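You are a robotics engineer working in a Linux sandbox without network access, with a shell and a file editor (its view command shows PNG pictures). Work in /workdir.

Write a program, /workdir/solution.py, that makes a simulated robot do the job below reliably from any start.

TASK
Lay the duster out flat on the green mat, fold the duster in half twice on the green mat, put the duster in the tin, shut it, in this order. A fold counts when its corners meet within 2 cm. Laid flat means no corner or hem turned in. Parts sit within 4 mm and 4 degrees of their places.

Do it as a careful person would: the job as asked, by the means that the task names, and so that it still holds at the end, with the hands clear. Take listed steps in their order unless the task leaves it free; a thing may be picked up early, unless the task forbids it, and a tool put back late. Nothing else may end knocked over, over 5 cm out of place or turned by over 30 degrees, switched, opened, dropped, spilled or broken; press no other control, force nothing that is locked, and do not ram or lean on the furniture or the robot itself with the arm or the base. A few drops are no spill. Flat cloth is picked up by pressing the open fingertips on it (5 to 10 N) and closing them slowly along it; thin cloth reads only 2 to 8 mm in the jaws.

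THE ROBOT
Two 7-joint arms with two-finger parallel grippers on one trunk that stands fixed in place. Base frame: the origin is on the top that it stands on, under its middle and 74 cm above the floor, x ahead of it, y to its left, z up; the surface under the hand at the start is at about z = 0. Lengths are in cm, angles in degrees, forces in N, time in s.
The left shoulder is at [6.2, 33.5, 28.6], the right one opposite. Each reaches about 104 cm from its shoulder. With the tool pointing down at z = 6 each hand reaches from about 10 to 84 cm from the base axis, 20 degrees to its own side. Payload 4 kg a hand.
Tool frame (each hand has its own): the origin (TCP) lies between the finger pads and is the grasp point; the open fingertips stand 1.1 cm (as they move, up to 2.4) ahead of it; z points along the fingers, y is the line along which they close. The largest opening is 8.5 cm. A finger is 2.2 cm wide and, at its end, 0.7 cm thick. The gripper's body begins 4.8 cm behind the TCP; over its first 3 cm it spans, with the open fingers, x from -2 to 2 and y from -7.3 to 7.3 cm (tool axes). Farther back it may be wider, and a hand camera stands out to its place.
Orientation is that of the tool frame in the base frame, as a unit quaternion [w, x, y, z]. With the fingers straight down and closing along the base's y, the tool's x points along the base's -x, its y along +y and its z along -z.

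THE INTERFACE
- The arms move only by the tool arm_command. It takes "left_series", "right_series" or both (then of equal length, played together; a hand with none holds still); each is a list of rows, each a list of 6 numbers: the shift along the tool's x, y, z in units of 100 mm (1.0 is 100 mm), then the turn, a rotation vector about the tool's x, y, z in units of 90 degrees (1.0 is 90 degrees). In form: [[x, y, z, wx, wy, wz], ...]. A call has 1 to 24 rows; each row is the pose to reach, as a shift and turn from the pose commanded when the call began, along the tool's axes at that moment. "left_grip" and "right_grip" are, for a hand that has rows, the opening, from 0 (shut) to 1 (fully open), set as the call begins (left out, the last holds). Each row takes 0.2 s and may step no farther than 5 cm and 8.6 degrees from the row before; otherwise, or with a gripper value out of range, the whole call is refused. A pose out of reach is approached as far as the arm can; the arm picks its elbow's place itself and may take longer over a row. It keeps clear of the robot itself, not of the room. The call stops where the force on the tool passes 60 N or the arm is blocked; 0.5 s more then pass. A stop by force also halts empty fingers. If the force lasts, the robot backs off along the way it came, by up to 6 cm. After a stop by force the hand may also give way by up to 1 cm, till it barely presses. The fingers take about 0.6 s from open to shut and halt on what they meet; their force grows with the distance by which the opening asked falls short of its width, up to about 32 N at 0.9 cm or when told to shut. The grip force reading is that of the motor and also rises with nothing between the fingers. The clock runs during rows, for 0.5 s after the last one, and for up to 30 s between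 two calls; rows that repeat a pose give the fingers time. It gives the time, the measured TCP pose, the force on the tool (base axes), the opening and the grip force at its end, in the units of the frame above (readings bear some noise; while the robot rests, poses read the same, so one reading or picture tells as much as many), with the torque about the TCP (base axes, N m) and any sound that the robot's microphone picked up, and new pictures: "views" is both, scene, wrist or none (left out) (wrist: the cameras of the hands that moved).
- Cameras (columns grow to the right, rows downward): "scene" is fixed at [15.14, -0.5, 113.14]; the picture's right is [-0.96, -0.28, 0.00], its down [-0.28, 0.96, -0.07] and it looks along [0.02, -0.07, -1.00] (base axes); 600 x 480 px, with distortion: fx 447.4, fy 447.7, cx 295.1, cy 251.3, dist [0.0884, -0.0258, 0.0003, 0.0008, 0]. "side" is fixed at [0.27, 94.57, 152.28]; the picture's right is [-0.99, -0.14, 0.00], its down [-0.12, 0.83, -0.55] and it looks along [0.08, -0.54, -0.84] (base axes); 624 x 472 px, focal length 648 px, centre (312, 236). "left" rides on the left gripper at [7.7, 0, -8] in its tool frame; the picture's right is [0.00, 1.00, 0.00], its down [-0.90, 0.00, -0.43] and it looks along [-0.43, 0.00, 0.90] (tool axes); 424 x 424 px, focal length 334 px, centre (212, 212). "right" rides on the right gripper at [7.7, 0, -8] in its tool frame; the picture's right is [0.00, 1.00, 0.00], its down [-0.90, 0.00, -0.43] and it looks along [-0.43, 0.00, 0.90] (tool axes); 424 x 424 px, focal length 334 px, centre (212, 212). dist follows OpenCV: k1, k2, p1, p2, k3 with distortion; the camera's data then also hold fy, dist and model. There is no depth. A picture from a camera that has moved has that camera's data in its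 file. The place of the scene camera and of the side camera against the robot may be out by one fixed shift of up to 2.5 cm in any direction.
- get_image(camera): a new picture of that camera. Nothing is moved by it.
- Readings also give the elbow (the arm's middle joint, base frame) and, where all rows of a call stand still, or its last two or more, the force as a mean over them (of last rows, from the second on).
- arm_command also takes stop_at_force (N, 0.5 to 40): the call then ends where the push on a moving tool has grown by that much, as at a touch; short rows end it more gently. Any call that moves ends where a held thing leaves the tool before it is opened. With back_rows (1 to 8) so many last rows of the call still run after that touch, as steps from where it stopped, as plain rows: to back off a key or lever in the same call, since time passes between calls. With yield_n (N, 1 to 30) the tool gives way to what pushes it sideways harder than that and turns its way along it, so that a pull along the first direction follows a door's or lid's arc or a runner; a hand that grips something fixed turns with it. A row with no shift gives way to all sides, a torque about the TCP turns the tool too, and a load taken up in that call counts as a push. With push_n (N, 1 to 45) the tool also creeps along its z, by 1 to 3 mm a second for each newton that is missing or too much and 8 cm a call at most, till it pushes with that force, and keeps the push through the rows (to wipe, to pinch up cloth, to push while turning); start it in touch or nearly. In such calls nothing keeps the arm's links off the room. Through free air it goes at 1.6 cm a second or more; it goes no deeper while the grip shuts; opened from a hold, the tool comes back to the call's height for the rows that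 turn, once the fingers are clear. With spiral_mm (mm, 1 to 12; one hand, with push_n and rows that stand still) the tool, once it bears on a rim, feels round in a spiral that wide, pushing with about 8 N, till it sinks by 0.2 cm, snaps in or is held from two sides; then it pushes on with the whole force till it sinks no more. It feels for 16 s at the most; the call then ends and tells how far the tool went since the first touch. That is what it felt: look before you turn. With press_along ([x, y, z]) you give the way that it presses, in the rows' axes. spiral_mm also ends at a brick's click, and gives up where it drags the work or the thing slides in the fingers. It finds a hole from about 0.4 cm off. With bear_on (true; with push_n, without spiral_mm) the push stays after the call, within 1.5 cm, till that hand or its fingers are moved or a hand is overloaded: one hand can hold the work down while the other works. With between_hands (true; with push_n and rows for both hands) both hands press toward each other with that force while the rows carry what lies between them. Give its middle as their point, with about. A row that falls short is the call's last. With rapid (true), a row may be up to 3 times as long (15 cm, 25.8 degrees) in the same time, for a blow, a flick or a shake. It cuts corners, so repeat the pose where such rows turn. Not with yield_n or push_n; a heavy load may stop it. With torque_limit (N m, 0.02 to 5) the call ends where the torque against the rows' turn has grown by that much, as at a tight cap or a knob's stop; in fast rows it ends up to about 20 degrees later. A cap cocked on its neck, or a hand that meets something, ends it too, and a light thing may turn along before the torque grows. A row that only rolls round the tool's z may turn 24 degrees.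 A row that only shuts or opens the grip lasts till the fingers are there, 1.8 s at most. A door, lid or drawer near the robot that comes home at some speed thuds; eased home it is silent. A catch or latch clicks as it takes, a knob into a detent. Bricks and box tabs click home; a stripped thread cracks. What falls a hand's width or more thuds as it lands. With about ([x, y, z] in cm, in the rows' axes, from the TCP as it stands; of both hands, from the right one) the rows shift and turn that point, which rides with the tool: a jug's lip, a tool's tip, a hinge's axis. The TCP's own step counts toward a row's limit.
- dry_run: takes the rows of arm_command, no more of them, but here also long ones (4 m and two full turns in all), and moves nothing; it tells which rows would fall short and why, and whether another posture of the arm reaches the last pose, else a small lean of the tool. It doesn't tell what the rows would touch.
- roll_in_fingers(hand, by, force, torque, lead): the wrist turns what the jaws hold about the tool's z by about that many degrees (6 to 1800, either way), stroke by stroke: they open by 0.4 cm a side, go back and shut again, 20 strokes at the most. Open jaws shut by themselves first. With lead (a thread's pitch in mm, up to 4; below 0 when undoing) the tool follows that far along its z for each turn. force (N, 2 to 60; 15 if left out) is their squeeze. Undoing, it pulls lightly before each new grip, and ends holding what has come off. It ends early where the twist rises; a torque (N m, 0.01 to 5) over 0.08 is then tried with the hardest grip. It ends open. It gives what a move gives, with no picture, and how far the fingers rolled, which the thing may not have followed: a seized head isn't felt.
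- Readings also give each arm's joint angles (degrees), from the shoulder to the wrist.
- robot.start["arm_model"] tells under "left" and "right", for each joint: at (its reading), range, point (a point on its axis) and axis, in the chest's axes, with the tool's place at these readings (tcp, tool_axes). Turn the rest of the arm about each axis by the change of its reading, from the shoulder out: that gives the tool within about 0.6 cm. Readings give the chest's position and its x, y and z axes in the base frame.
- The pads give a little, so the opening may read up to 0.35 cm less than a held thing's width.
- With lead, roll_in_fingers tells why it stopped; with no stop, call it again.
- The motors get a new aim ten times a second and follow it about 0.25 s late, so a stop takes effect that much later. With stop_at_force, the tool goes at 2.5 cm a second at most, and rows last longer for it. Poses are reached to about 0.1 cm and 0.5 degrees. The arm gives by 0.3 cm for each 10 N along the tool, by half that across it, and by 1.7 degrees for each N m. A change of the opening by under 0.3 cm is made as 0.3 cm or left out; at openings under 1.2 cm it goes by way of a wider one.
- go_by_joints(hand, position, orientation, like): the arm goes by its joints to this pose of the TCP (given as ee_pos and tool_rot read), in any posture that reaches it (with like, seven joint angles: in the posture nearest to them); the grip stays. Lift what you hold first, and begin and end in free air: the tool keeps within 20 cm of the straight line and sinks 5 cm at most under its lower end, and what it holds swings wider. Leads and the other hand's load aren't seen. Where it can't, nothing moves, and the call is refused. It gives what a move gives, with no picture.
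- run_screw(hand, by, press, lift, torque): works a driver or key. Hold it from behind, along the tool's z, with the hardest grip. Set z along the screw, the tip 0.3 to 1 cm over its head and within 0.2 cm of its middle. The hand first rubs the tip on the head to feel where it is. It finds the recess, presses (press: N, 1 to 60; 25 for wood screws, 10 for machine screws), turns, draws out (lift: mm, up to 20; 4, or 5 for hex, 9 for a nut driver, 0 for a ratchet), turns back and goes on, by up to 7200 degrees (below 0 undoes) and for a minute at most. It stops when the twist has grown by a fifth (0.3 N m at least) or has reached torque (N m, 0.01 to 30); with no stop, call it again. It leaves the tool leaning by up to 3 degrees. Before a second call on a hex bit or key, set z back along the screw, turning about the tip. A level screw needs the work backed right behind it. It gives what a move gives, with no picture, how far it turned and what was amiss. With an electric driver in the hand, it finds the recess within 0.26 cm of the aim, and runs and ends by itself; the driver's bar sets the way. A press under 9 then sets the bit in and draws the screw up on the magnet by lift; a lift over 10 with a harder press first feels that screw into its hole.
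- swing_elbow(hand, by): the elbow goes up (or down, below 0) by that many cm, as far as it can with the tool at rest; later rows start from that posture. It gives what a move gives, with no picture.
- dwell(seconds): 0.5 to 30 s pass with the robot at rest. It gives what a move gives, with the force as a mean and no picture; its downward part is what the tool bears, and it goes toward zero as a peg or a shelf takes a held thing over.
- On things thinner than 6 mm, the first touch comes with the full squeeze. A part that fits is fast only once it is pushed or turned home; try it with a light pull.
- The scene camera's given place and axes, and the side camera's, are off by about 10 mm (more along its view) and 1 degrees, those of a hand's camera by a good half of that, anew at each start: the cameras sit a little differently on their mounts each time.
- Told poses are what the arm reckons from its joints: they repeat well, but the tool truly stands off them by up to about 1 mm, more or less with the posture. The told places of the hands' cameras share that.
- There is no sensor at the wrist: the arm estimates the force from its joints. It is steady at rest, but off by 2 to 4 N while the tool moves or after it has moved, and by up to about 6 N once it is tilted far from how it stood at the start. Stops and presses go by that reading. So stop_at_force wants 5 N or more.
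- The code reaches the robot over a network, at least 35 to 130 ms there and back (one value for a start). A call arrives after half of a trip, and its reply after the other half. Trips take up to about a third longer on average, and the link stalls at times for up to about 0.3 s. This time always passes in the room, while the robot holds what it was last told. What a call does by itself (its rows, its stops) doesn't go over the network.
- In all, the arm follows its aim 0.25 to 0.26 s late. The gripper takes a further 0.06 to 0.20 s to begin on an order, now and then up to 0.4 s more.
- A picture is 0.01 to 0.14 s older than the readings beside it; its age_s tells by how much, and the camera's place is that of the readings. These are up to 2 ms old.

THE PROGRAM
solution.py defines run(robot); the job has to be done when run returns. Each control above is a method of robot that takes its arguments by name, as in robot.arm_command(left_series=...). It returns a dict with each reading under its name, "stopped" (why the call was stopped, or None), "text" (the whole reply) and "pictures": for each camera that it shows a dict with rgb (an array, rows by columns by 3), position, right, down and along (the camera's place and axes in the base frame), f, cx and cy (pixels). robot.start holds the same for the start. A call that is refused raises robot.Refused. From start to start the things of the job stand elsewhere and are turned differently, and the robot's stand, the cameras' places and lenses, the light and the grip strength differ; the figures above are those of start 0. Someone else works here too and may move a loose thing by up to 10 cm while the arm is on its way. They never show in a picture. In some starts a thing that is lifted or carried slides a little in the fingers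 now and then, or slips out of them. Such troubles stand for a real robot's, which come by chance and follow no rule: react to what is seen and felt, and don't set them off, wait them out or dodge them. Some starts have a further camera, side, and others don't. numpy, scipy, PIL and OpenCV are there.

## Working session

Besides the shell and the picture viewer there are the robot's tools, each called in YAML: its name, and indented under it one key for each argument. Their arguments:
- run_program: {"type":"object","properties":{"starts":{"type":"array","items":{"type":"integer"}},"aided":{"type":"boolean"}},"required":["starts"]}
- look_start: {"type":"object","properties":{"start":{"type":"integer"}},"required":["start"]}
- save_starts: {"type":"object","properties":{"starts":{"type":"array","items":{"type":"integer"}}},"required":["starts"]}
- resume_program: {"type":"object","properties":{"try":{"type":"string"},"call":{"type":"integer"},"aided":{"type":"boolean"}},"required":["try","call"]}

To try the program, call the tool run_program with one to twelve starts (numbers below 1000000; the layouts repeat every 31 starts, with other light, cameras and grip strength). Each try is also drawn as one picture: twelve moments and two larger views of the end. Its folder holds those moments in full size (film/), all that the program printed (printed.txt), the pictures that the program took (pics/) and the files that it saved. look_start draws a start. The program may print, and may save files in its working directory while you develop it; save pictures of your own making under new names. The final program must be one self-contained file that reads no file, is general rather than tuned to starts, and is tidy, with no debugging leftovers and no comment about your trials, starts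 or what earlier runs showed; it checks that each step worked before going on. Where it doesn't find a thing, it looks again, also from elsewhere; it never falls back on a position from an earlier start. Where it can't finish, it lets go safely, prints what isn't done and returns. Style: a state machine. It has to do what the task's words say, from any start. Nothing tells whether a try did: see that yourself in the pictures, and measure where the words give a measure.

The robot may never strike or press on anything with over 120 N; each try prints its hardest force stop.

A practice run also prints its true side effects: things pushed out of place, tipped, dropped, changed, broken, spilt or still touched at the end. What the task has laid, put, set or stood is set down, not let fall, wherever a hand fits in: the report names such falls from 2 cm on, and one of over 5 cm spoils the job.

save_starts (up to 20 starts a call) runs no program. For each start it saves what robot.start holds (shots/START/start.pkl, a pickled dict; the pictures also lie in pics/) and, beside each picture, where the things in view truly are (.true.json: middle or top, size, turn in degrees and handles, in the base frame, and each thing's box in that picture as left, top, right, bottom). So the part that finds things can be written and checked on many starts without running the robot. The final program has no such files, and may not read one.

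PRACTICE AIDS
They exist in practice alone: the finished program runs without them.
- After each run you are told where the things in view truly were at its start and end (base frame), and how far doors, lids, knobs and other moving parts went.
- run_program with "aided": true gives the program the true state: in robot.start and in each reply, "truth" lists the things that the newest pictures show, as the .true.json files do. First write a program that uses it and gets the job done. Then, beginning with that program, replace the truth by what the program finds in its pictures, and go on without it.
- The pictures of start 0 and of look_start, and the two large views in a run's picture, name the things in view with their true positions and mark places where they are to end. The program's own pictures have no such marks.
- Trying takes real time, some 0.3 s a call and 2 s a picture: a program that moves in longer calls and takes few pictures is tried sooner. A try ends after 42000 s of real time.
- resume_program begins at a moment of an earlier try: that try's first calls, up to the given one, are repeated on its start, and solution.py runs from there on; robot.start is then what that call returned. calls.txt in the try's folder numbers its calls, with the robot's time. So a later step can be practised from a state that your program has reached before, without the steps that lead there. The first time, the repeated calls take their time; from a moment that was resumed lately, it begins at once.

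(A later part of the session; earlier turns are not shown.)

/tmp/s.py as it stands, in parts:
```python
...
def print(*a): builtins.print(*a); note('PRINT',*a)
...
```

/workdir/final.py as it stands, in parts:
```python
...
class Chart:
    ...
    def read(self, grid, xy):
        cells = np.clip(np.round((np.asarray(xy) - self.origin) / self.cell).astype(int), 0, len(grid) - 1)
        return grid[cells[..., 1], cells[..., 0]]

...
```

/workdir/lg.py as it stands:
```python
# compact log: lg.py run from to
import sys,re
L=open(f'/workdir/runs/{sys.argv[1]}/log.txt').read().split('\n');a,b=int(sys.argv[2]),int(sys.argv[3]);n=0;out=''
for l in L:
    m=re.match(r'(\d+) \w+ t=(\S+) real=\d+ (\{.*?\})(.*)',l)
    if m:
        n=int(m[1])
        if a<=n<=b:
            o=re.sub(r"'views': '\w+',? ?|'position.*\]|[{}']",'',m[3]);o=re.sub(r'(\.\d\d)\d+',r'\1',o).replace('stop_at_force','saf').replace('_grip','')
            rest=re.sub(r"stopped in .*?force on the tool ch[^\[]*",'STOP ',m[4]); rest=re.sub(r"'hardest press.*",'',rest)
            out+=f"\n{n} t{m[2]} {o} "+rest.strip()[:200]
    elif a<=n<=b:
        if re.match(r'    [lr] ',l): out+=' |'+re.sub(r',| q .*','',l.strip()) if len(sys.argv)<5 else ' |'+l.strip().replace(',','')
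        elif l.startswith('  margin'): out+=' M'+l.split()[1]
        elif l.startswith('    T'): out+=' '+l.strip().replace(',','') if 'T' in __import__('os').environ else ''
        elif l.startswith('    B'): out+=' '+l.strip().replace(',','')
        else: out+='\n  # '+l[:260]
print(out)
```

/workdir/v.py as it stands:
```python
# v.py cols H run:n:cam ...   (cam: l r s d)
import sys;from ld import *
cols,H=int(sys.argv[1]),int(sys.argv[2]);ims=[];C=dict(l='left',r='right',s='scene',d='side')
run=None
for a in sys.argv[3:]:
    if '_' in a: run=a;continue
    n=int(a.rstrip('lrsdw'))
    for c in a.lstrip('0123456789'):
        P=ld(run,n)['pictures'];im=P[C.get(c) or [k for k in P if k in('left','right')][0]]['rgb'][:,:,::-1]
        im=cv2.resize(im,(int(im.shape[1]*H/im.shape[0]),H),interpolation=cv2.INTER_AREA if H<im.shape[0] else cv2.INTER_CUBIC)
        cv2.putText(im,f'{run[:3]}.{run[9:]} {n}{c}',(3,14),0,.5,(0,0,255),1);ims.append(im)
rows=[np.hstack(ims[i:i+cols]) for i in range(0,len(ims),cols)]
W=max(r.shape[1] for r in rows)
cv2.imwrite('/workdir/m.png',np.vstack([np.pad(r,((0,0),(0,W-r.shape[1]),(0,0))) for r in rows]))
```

View /workdir/m.png

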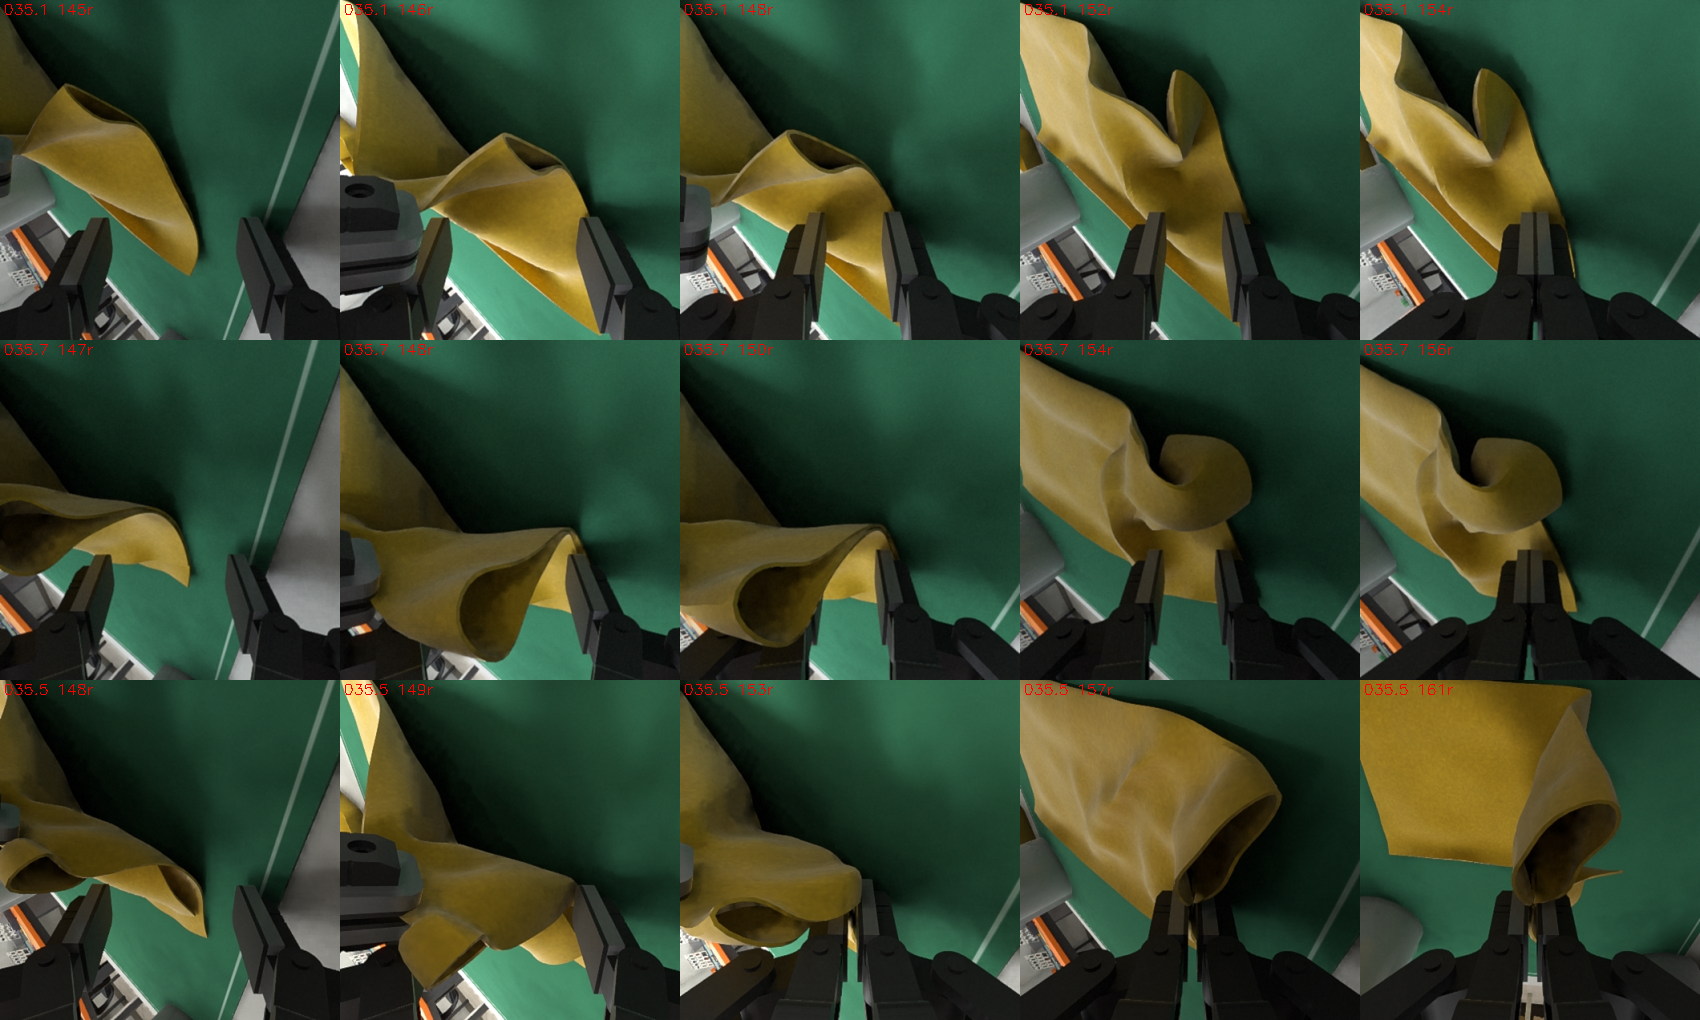

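```bash
cd /workdir && for s in 21 3; do a=$(grep ">> V31" -B12 runs/035_start$s/log.txt | grep -o "^[0-9]*" | tail -1); T=1 python3 lg.py 035_start$s $a $((a+24)) | sed 's/ B tin.*//' | cut -c1-190 | grep -v "^ *margin"; done
```

```text
138 t305.1   |r [24.52 10.0 37.81] F [-1.8 -1.0 1.2] w 8.53 0.0 T [[17.1 1.3 0.3] [17.1 1.4 0.5] [17.2 28.8 1.3] [17.1 29.0 0.6]] top 1.8 open 0.5
  # == find_duster [.] -> Outline(a0.488 open1.00 [Tip([30.9, 1.3] 137 q0.89) Tip([31.1, 28.8] -137 q0.95) Tip([17.2, 29.1] -48 q0.99) Tip([17.1, 1.4] 44 q0.93)])
  # == misfit [R([23.84, 15.08] -0.5 [14.1, 27.8] t0.0)] -> [0.54 0.07]
  # >> V31 M8.9
139 t309.4   |r [46.02 -35.88 26.28] F [-1.5 0.9 0.7] w 8.53 0.0
  # >> take [. left [24.0, 27.4, 0.6, -0.5, 14.0, -0.1] Tip([24.0, 28.8] -90 q0.00) [1.40 4.40 9.00 90 0.00 0.28]] M2.1
140 t312.0 left: 0.51  |l [22.12 27.49 13.63] F [-2.2 2.0 -1.7] w 4.43 0.1
141 t312.8   |l [22.12 27.5 13.62] F [-2.1 1.8 -1.6] w 4.43 0.0 T [[17.1 1.3 0.3] [17.1 1.4 0.5] [17.2 28.8 1.3] [17.1 29.0 0.6]] top 1.8 open 0.5
  # == hover [. left [24.0, 27.4, 0.6, -0.5, 14.0, -0.1] 4.40] -> Outline(a0.181 open0.49 [Tip([16.3, 29.1] -43 q0.97)])
  # == differs [] -> False
142 t314.5 left: 0.51  |l [24.55 27.5 3.84] F [-1.6 1.1 -0.7] w 4.43 0.1 M0.9
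143 t315.9 saf: 5 STOP |l [24.54 27.55 2.76] F [-0.3 0.7 0.9] w 4.39 0.1
144 t316.9 push_n: 8.3  |l [24.52 27.66 2.71] F [-0.3 1.8 9.1] M [0.13 -0.07 0.13] w 4.46 1.4
145 t318.1 left: np.float64(0.42), push_n: 8.3  |l [24.57 27.41 2.8] F [0.6 9.1 9.0] M [0.21 -0.09 0.16] w 3.82 4.8
146 t319.3 left: np.float64(0.34), push_n: 8.3  |l [24.6 26.93 2.89] F [0.1 6.5 6.5] M [0.04 -0.1 0.11] w 2.99 2.6 M1.0
147 t320.5 left: np.float64(0.25), push_n: 8.3  |l [24.63 26.64 2.96] F [0.9 7.7 9.8] M [0.2 -0.16 0.11] w 2.09 3.0 M0.9
148 t321.6 left: np.float64(0.16), push_n: 8.3  |l [24.59 26.26 2.95] F [0.0 6.8 9.9] M [0.15 -0.22 0.17] w 1.15 1.9 M0.9
149 t323.6 left: 0.05, push_n: 3.3  |l [24.58 26.11 2.9] F [-1.3 1.2 3.1] M [0.01 -0.07 0.14] w 0.58 2.2
150 t324.7 left: 0.0, push_n: 2.3  |l [24.67 26.1 2.9] F [-2.1 1.0 0.6] M [-0.03 -0.03 0.13] w 0.4 34.7
151 t325.5   |l [24.67 26.1 2.9] F [-2.1 1.0 0.5] w 0.4 34.6
152 t326.3   |l [24.7 26.11 3.48] F [-0.8 0.6 -0.7] w 0.4 34.6
  # == pinch -> True M2.2
153 t331.9   |l [23.65 4.81 4.14] F [0.2 0.7 -2.0] w 0.4 34.8
154 t333.2 left: 0.30  |l [23.67 4.81 4.16] F [0.1 0.6 -2.1] w 2.56 0.1 M4.0
155 t335.6   |l [23.74 0.04 3.46] F [-0.9 1.4 -1.0] w 2.59 0.1
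156 t337.0   |l [23.69 0.07 13.45] F [-0.2 1.6 -1.3] w 2.59 0.1
  # STATE check_folds after call 156
157 t338.2   |l [23.62 0.1 18.24] F [0.0 0.8 -0.6] w 2.59 0.1
158 t343.1 hand: left,   |l [20.0 62.01 28.29] F [-0.4 1.1 -0.6] w 2.59 0.0
159 t343.9   |l [20.04 62.0 28.3] F [-0.4 1.1 -0.5] w 2.59 0.2 M10.8
160 t348.1 right: 1.0  |r [18.74 8.0 37.87] F [-0.8 0.9 1.8] w 8.53 0.0
161 t349.7   |r [18.73 8.0 37.86] F [-0.8 0.8 1.7] w 8.53 0.1 T [[17.1 1.3 0.3] [17.2 1.3 0.5] [17.5 1.0 1.6] [25.1 10.1 0.8]] top 2.3 open 0.26
  # == find_duster [.] -> Outline(a0.247 open1.00 [Tip([30.8, 1.2] 137 q0.90) Tip([30.5, 14.9] -136 q0.96) Tip([16.6, 15.1] -45 q0.95) Tip([17.2, 0.7] 49 q0.86)])
  # == misfit [R([23.68, 8.1] 1.2 [14.1, 14.1] t0.0)] -> [0.44 0.12]
  # STATE put_back after call 161 t 349.7 M10.2
162 t353.1 right: 1.0  |r [48.37 -9.97 27.13] F [-1.3 0.0 0.7] w 8.53 0.0

164 t350.0   |r [24.52 9.84 37.87] F [-0.3 -0.4 -2.6] w 8.52 0.0 T [[17.1 1.4 0.3] [17.0 1.4 0.9] [17.7 28.8 1.7] [17.1 29.1 0.3]] top 1.8 open 0.5
  # == find_duster [.] -> Outline(a0.489 open1.00 [Tip([30.8, 1.1] 133 q0.98) Tip([31.1, 28.6] -136 q1.00) Tip([17.2, 29.1] -49 q0.94) Tip([16.9, 1.2] 45 q0.97)])
  # == misfit [R([23.71, 15.02] -0.4 [14.1, 27.8] t0.0)] -> [0.70 0.22]
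  # >> V31 M8.9
165 t354.3   |r [46.18 -35.82 26.37] F [0.5 0.7 0.2] w 8.52 0.1
  # >> take [. left [23.8, 27.3, 0.6, -0.4, 14.0, -0.1] Tip([23.8, 28.7] -90 q0.00) [1.40 4.40 9.00 90 0.00 0.28]] M2.0
166 t357.7 left: 0.51  |l [22.16 27.45 13.66] F [-1.1 1.1 1.4] w 4.44 0.1
167 t359.2   |l [22.16 27.45 13.66] F [-1.1 1.2 1.3] w 4.44 0.0 T [[17.1 1.4 0.3] [17.0 1.4 0.9] [17.7 28.8 1.7] [17.1 29.1 0.3]] top 1.8 open 0.5
  # == hover [. left [23.8, 27.3, 0.6, -0.4, 14.0, -0.1] 4.40] -> Outline(a0.171 open0.49 [Tip([16.7, 29.0] -48 q0.96)])
  # == differs [] -> False
168 t360.9 left: 0.51  |l [24.28 27.44 3.75] F [-1.2 -0.7 1.4] w 4.44 0.1 M0.8
169 t362.4 saf: 5 STOP |l [24.39 27.4 2.75] F [0.6 -0.9 2.1] w 4.4 0.0 M0.9
170 t363.4 push_n: 10.4  |l [24.38 27.45 2.7] F [0.0 -0.2 9.1] M [0.3 0.06 -0.1] w 4.48 1.2 M0.9
171 t364.6 left: np.float64(0.42), push_n: 10.4  |l [24.38 27.35 2.79] F [2.2 6.4 9.7] M [0.66 0.17 -0.27] w 3.84 5.0 M0.9
172 t365.8 left: np.float64(0.34), push_n: 10.4  |l [24.37 26.87 2.89] F [1.2 5.8 10.8] M [0.47 -0.11 -0.04] w 3.04 4.5 M0.9
173 t367.0 left: np.float64(0.25), push_n: 10.4  |l [24.38 26.56 2.93] F [1.2 7.7 9.6] M [0.42 -0.06 -0.11] w 2.28 4.2 M0.7
174 t368.2 left: np.float64(0.16), push_n: 10.4  |l [24.37 26.15 2.96] F [0.9 7.1 10.2] M [0.56 -0.06 -0.14] w 1.48 3.5 M0.7
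175 t369.9 left: 0.05, push_n: 5.4  |l [24.33 25.96 2.91] F [1.3 3.4 5.1] M [0.25 0.02 0.01] w 0.52 21.2 M0.9
176 t371.1 left: 0.0, push_n: 4.4  |l [24.35 25.97 2.91] F [-1.3 1.9 5.2] M [0.13 0.22 -0.02] w 0.52 21.3 M0.9
177 t371.9   |l [24.35 25.97 2.91] F [-1.2 1.9 5.2] w 0.52 21.6 M0.9
178 t372.7   |l [24.46 25.91 3.43] F [0.1 0.1 1.1] w 0.52 21.5
  # == pinch -> True M2.1
179 t378.2   |l [23.58 4.76 4.15] F [0.3 0.2 1.2] w 0.48 20.1
180 t379.6 left: 0.30  |l [23.57 4.76 4.17] F [0.1 -0.3 1.2] w 2.56 0.1 M4.0
181 t382.0   |l [23.57 0.14 3.45] F [0.9 -1.3 1.9] w 2.56 0.1
182 t383.2   |l [23.57 0.07 13.48] F [-0.1 -0.5 2.1] w 2.6 0.0
  # STATE check_folds after call 182
183 t384.3   |l [23.51 0.05 18.28] F [0.1 -1.1 1.7] w 2.6 0.1
184 t389.3 hand: left,   |l [19.97 62.01 28.34] F [0.4 -0.3 0.6] w 2.56 0.0
185 t390.1   |l [20.01 62.0 28.32] F [0.5 -0.3 0.6] w 2.56 0.0 M10.8
186 t394.3 right: 1.0  |r [18.7 8.04 37.86] F [-0.6 0.9 -0.1] w 8.52 0.0
187 t395.1   |r [18.63 8.01 37.83] F [-0.4 1.1 0.5] w 8.52 0.0 T [[17.1 1.4 0.3] [17.0 1.3 0.8] [19.0 1.4 0.9] [17.6 2.4 2.0]] top 2.1 open 0.27
  # == find_duster [.] -> Outline(a0.257 open1.00 [Tip([30.3, 1.2] 122 q0.36) Tip([31.2, 3.8] 175 q0.00) Tip([30.7, 15.3] -137 q0.92) Tip([16.3, 15.0] -39 q0.98) Tip([16.8, 1.2] 46 q0.97)])
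  # == misfit [R([23.74, 8.21] 91.3 [14.1, 14.1] t0.0)] -> [0.25 0.45]
  # STATE put_back after call 187 t 395.1 M9.3
188 t398.6 right: 1.0  |r [49.19 -9.19 26.76] F [0.7 0.5 -0.9] w 8.52 0.1
```

```bash
cd /workdir && A=24,15,17 python3 st.py 330 5 035_start21:130-175 035_start3:160-195 035_start5:160-180 035_start9:195-215 035_start0:160-175 035_start4:180-195
```

```text
(no output)
```

View /workdir/m.png

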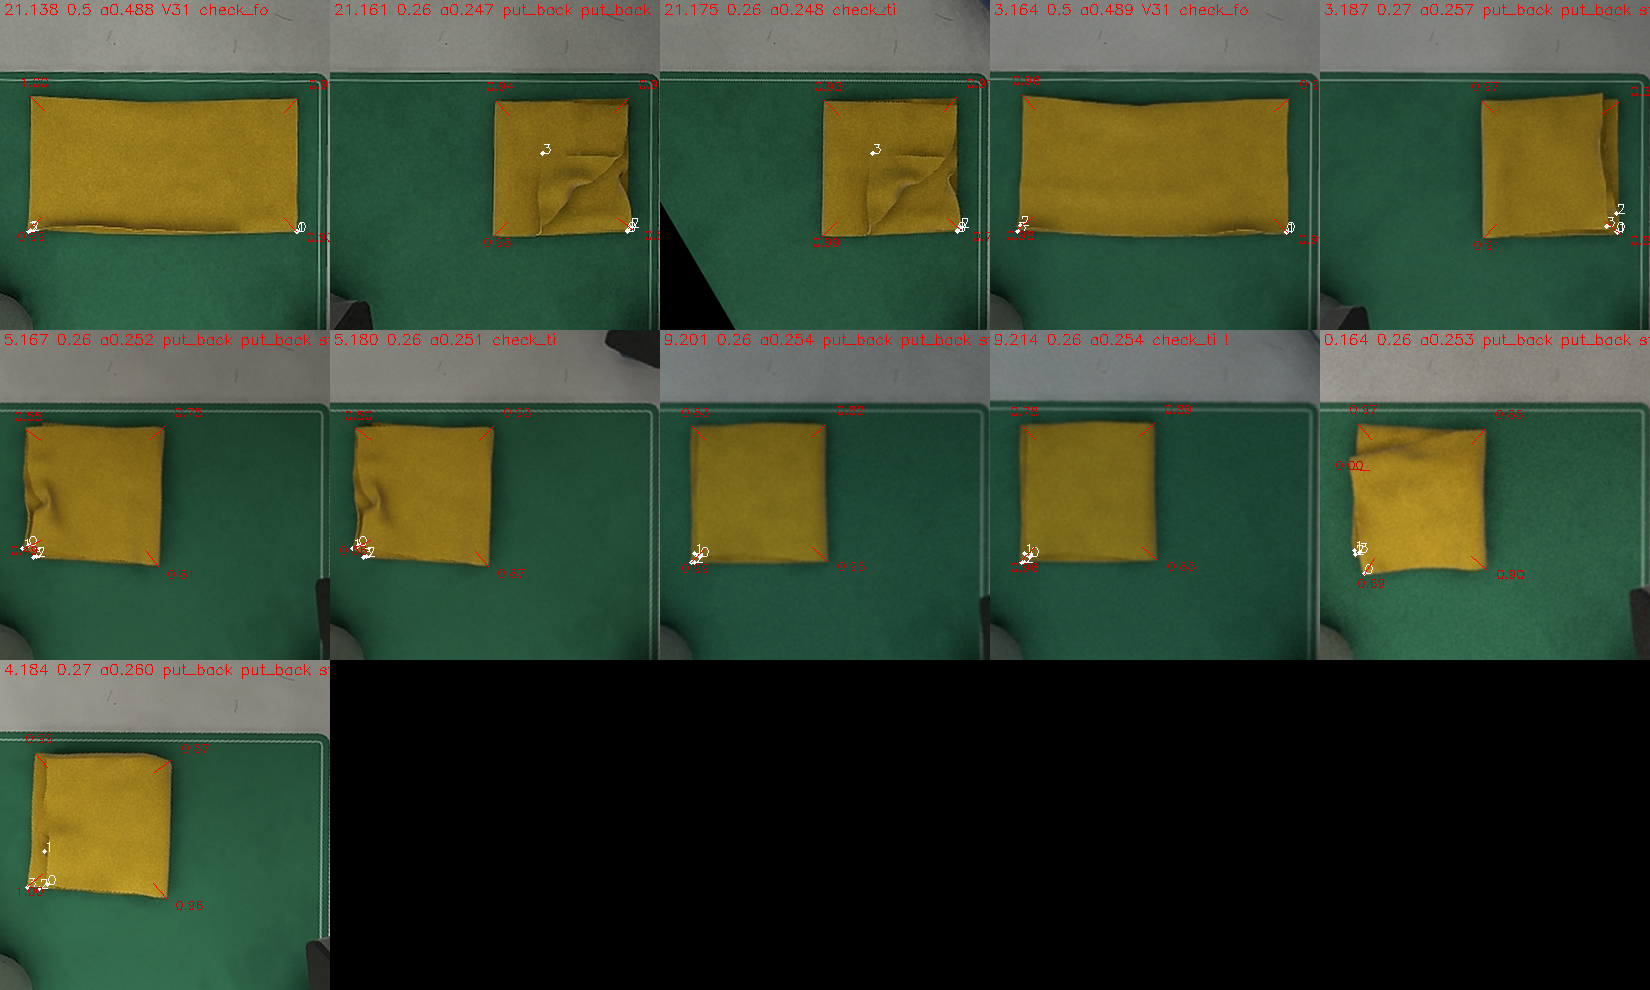

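```bash
cd /workdir && cat dev_030/fold.py | sed -n 1,50p; T=1 python3 lg.py 030_start14 172 206 | sed 's/ B tin.*//' | cut -c1-210 | grep -v "^ *margin" | grep "T \[\|take\|Pair"; A=20,15,19 python3 st.py 380 4 030_start14:165-215 030_start1:185-235 030_start3:195-245 030_start19:125-170
```

```text
# ---------------------------------------------------------------- folding

# Distance before the end, height and lean of the hands while they lay the hanging halves down.
DRAPE_PATH = ((19, 15, 15), (18, 12.3, 15), (14, 11, 15), (7, 5.5, 20), (0, 1.0, 25))
FOLD_AHEAD = 1.8
MAT_BORDER = 2.2


def fold(hands, outline, tips, near_pinch, far_pinch=AT_HEM):
    """Lifts the duster along its middle line, turns it by a quarter and lays the hanging halves down together."""
    mat = hands.scene.mat
    corners = np.array([tip.place for tip in tips])
    near, *_, far = sorted((corners + np.roll(corners, 1, 0)) / 2, key=lambda middle: middle @ unit(mat.yaw))
    along = heading(far - near)
    near, far = (outline.rim_toward((near + far) / 2, along + turn) for turn in (180, 0))
    end = np.array([mat.size[0] / 2 - MAT_BORDER - FOLD_AHEAD, MAT_BORDER + (SIDE - mat.size[1]) / 2])
    later = {hand: [(mat.at(*end + [0, side * dist(near, far) / 2]), mat.yaw + 90 - along)] for hand, side in zip(HANDS, (1, -1))}
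    pair = Pair(hands, {"right": Tip(near, along, 0), "left": Tip(far, along + 180, 0)},
                {"right": near_pinch, "left": far_pinch}, later)
    pair.take(outline)
    pair.go([(pair.middle, 15, pair.along, 0), (mat.at(*end - [9, 0]), 15, mat.yaw + 50, -5)])
    pair.go([(mat.at(*end - [before, 0]), z, mat.yaw + 90, -lean) for before, z, lean in DRAPE_PATH], step=2.0)
    pair.release()
    hands.scene.duster = mat.at(*end - [5, 0])
172 t362.8   |r [24.38 9.11 37.91] F [-1.2 -1.5 1.3] w 8.5 0.0 T [[16.9 0.5 0.6] [17.2 28.0 0.9] [17.8 27.7 1.9] [18.2 0.5 2.1]] top 2.1 open 0.49
  # >> take [Pair(c2.7 along-1 {right:Tip([16.7, 14.3] -1 q0.00) left:Tip([30.4, 14.2] 179 q0.00)} {left:[29.0, 14.2, 0.3, -80.6, 0.3, -2.0] right:[18.1, 14.3, 0.3, 99.4, -0.3, 2.0]})]
  # >> take [. right [18.1, 14.3, 0.3, 99.4, -0.3, 2.0] Tip([16.7, 14.3] -1 q0.00) [1.40 4.40 7.00 90 True True]] M9.0
174 t365.8   |r [19.0 9.46 13.58] F [-1.5 1.0 1.6] w 4.44 0.0 T [[16.9 0.5 0.6] [17.2 28.0 0.9] [17.8 27.7 1.9] [18.2 0.5 2.1]] top 2.1 open 0.49
183 t376.7   |r [19.38 14.83 2.66] F [-1.3 -1.8 5.8] w 0.28 26.2 T [[16.3 1.6 0.5] [17.2 27.9 0.8] [17.7 27.8 1.8] [17.9 1.2 1.9]] top 3.3 open 0.47
184 t377.5   |r [19.34 14.72 2.99] F [1.4 -2.3 1.4] w 0.28 25.4 T [[16.3 1.6 0.5] [17.1 27.8 0.8] [17.5 27.4 1.8] [17.9 1.2 1.9]] top 3.6 open 0.45
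185 t378.9   |r [18.45 14.69 3.23] F [-0.2 0.3 0.4] w 0.28 25.9 T [[16.3 1.6 0.4] [17.1 27.8 0.8] [17.5 27.4 1.8] [17.5 1.4 1.9]] top 3.9 open 0.45
  # >> take [. left [29.0, 14.2, 0.3, -80.6, 0.3, -2.0] Tip([30.4, 14.2] 179 q0.00) [1.40 4.40 7.00 90 True True]] M2.2
187 t385.8   |l [28.19 19.08 13.67] F [0.9 1.1 0.8] w 4.44 0.1 T [[16.3 1.6 0.4] [17.1 27.8 0.8] [17.4 27.4 1.8] [17.6 1.4 1.9]] top 3.9 open 0.45
196 t396.7   |l [27.63 13.65 2.88] F [4.2 1.0 3.7] w 0.28 3.6 T [[16.3 1.6 0.4] [17.2 27.8 0.8] [17.4 27.4 1.7] [17.5 1.4 1.9]] top 3.9 open 0.44
197 t398.5 left: 0.15  |l [27.66 13.64 2.91] F [2.3 0.6 0.7] w 1.23 0.0 T [[16.3 1.6 0.4] [17.2 27.8 0.7] [17.4 27.5 1.7] [17.5 1.4 1.9]] top 3.9 open 0.44
199 t405.3   |l [27.54 13.64 3.3] F [0.6 -0.8 0.5] w 0.24 5.0 T [[16.3 1.6 0.4] [17.2 27.8 0.7] [17.4 27.5 1.7] [17.5 1.4 1.9]] top 3.9 open 0.43
200 t409.6   |l [24.31 17.71 17.01] F [2.8 0.2 3.3] w 0.24 4.8 |r [17.49 10.5 17.17] F [0.6 0.3 0.9] w 0.28 25.5 T [[15.7 7.8 4.7] [13.9 10.9 4.6] [10.5 12.6 7.0] [17.7 6.8 5.9]] top 17.7 open 0.15
201 t416.3   |l [30.54 18.99 2.97] F [-1.7 -0.8 7.7] w 0.24 4.8 |r [29.92 9.89 3.42] F [-5.2 0.1 6.0] w 0.28 26.6 T [[22.0 5.6 0.4] [20.1 6.2 1.0] [20.4 5.4 2.2] [22.8 8.1 0.3]] top 4.1 open 0.22
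  # >> release [Pair(c2.7 along90 {right:Tip([16.7, 14.3] -1 q0.00) left:Tip([30.4, 14.2] 179 q0.00)} {left:[29.0, 14.2, 0.3, -80.6, 0.3, -2.0] right:[18.1, 14.3, 0.3, 99.4, -0.3, 2.0]}) 0.00]
202 t418.7 left: 0.27, right: 0.27  |l [30.55 18.96 3.03] F [2.2 -0.3 2.7] w 2.31 0.1 |r [29.94 9.88 3.49] F [-0.8 -3.4 1.0] w 2.27 0.1 T [[22.0 5.6 0.4] [20.1 6.2 0.8] [20.0 5.8 2.0] [22.8 8.1 0.3]] top 4.5 op
203 t420.1   |l [30.47 19.02 12.84] F [3.2 0.0 0.9] w 2.31 0.1 |r [30.09 9.8 13.28] F [0.9 -3.8 -0.4] w 2.27 0.1 T [[21.9 5.6 0.4] [20.1 6.2 0.8] [19.9 5.8 2.1] [22.8 8.1 0.3]] top 4.7 open 0.23
```

View /workdir/m.png

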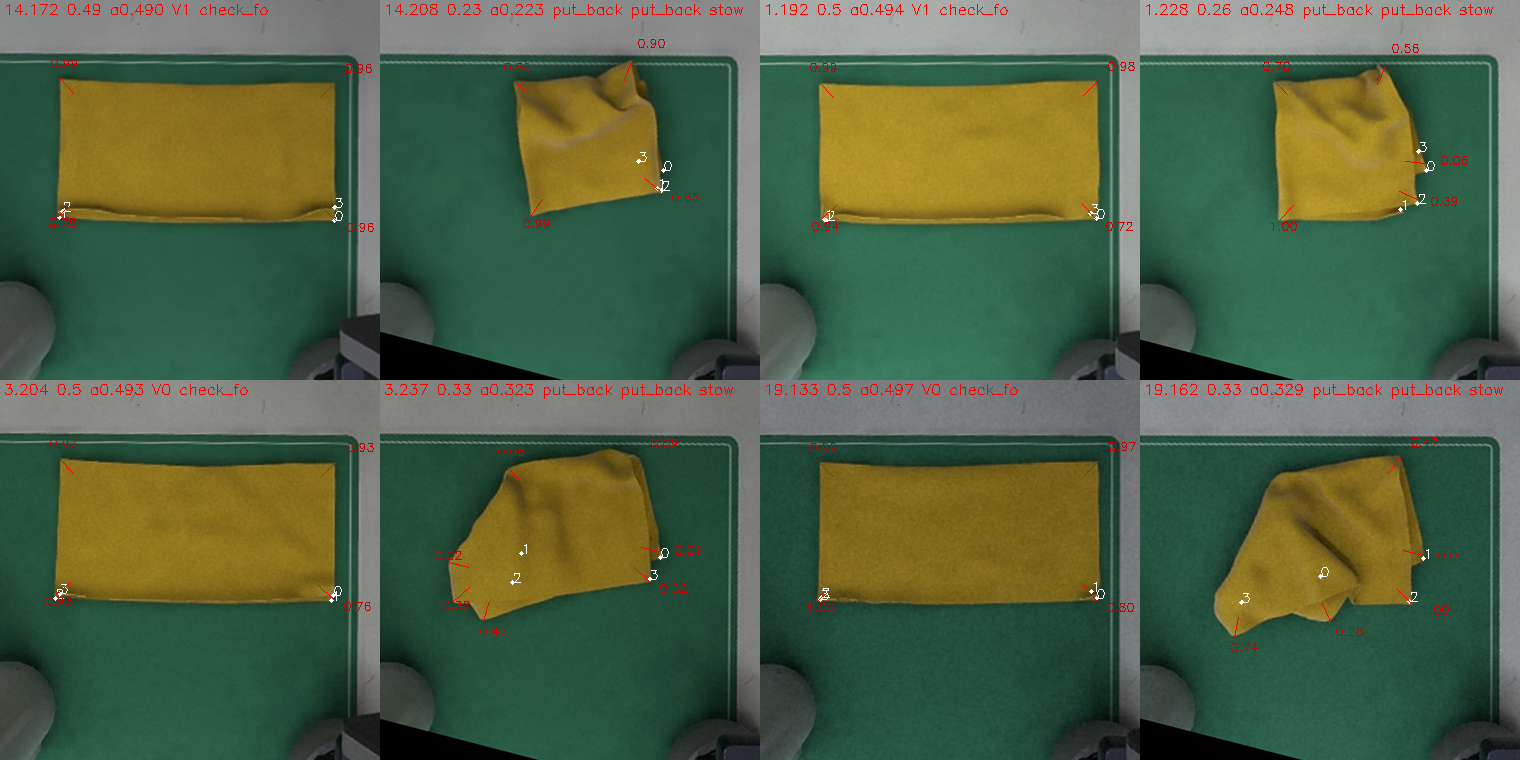

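```bash
cd /workdir && python3 - <<'E' > /tmp/a.txt
import re
o=[]
for s in (9,19,0,2):
    L=open(f'runs/035_start{s}/log.txt').read().split('>> V')[1].split('\n')
    n=[l.split()[0] for l in L if re.match(r'\d+ arm',l) and "'both'" in l and 'left' not in l]
    o+=[f'035_start{s}']+[f'{k}r' for k in n[:3]]+[f'{n[3]}r' if len(n)>3 else f'{n[2]}s']
print(*o)
E
cat /tmp/a.txt; python3 v.py 4 330 $(cat /tmp/a.txt)
```

```text
035_start9 182r 183r 191r 195r 035_start19 145r 146r 154r 154s 035_start0 145r 146r 152r 158r 035_start2 146r 147r 153r 159r
```

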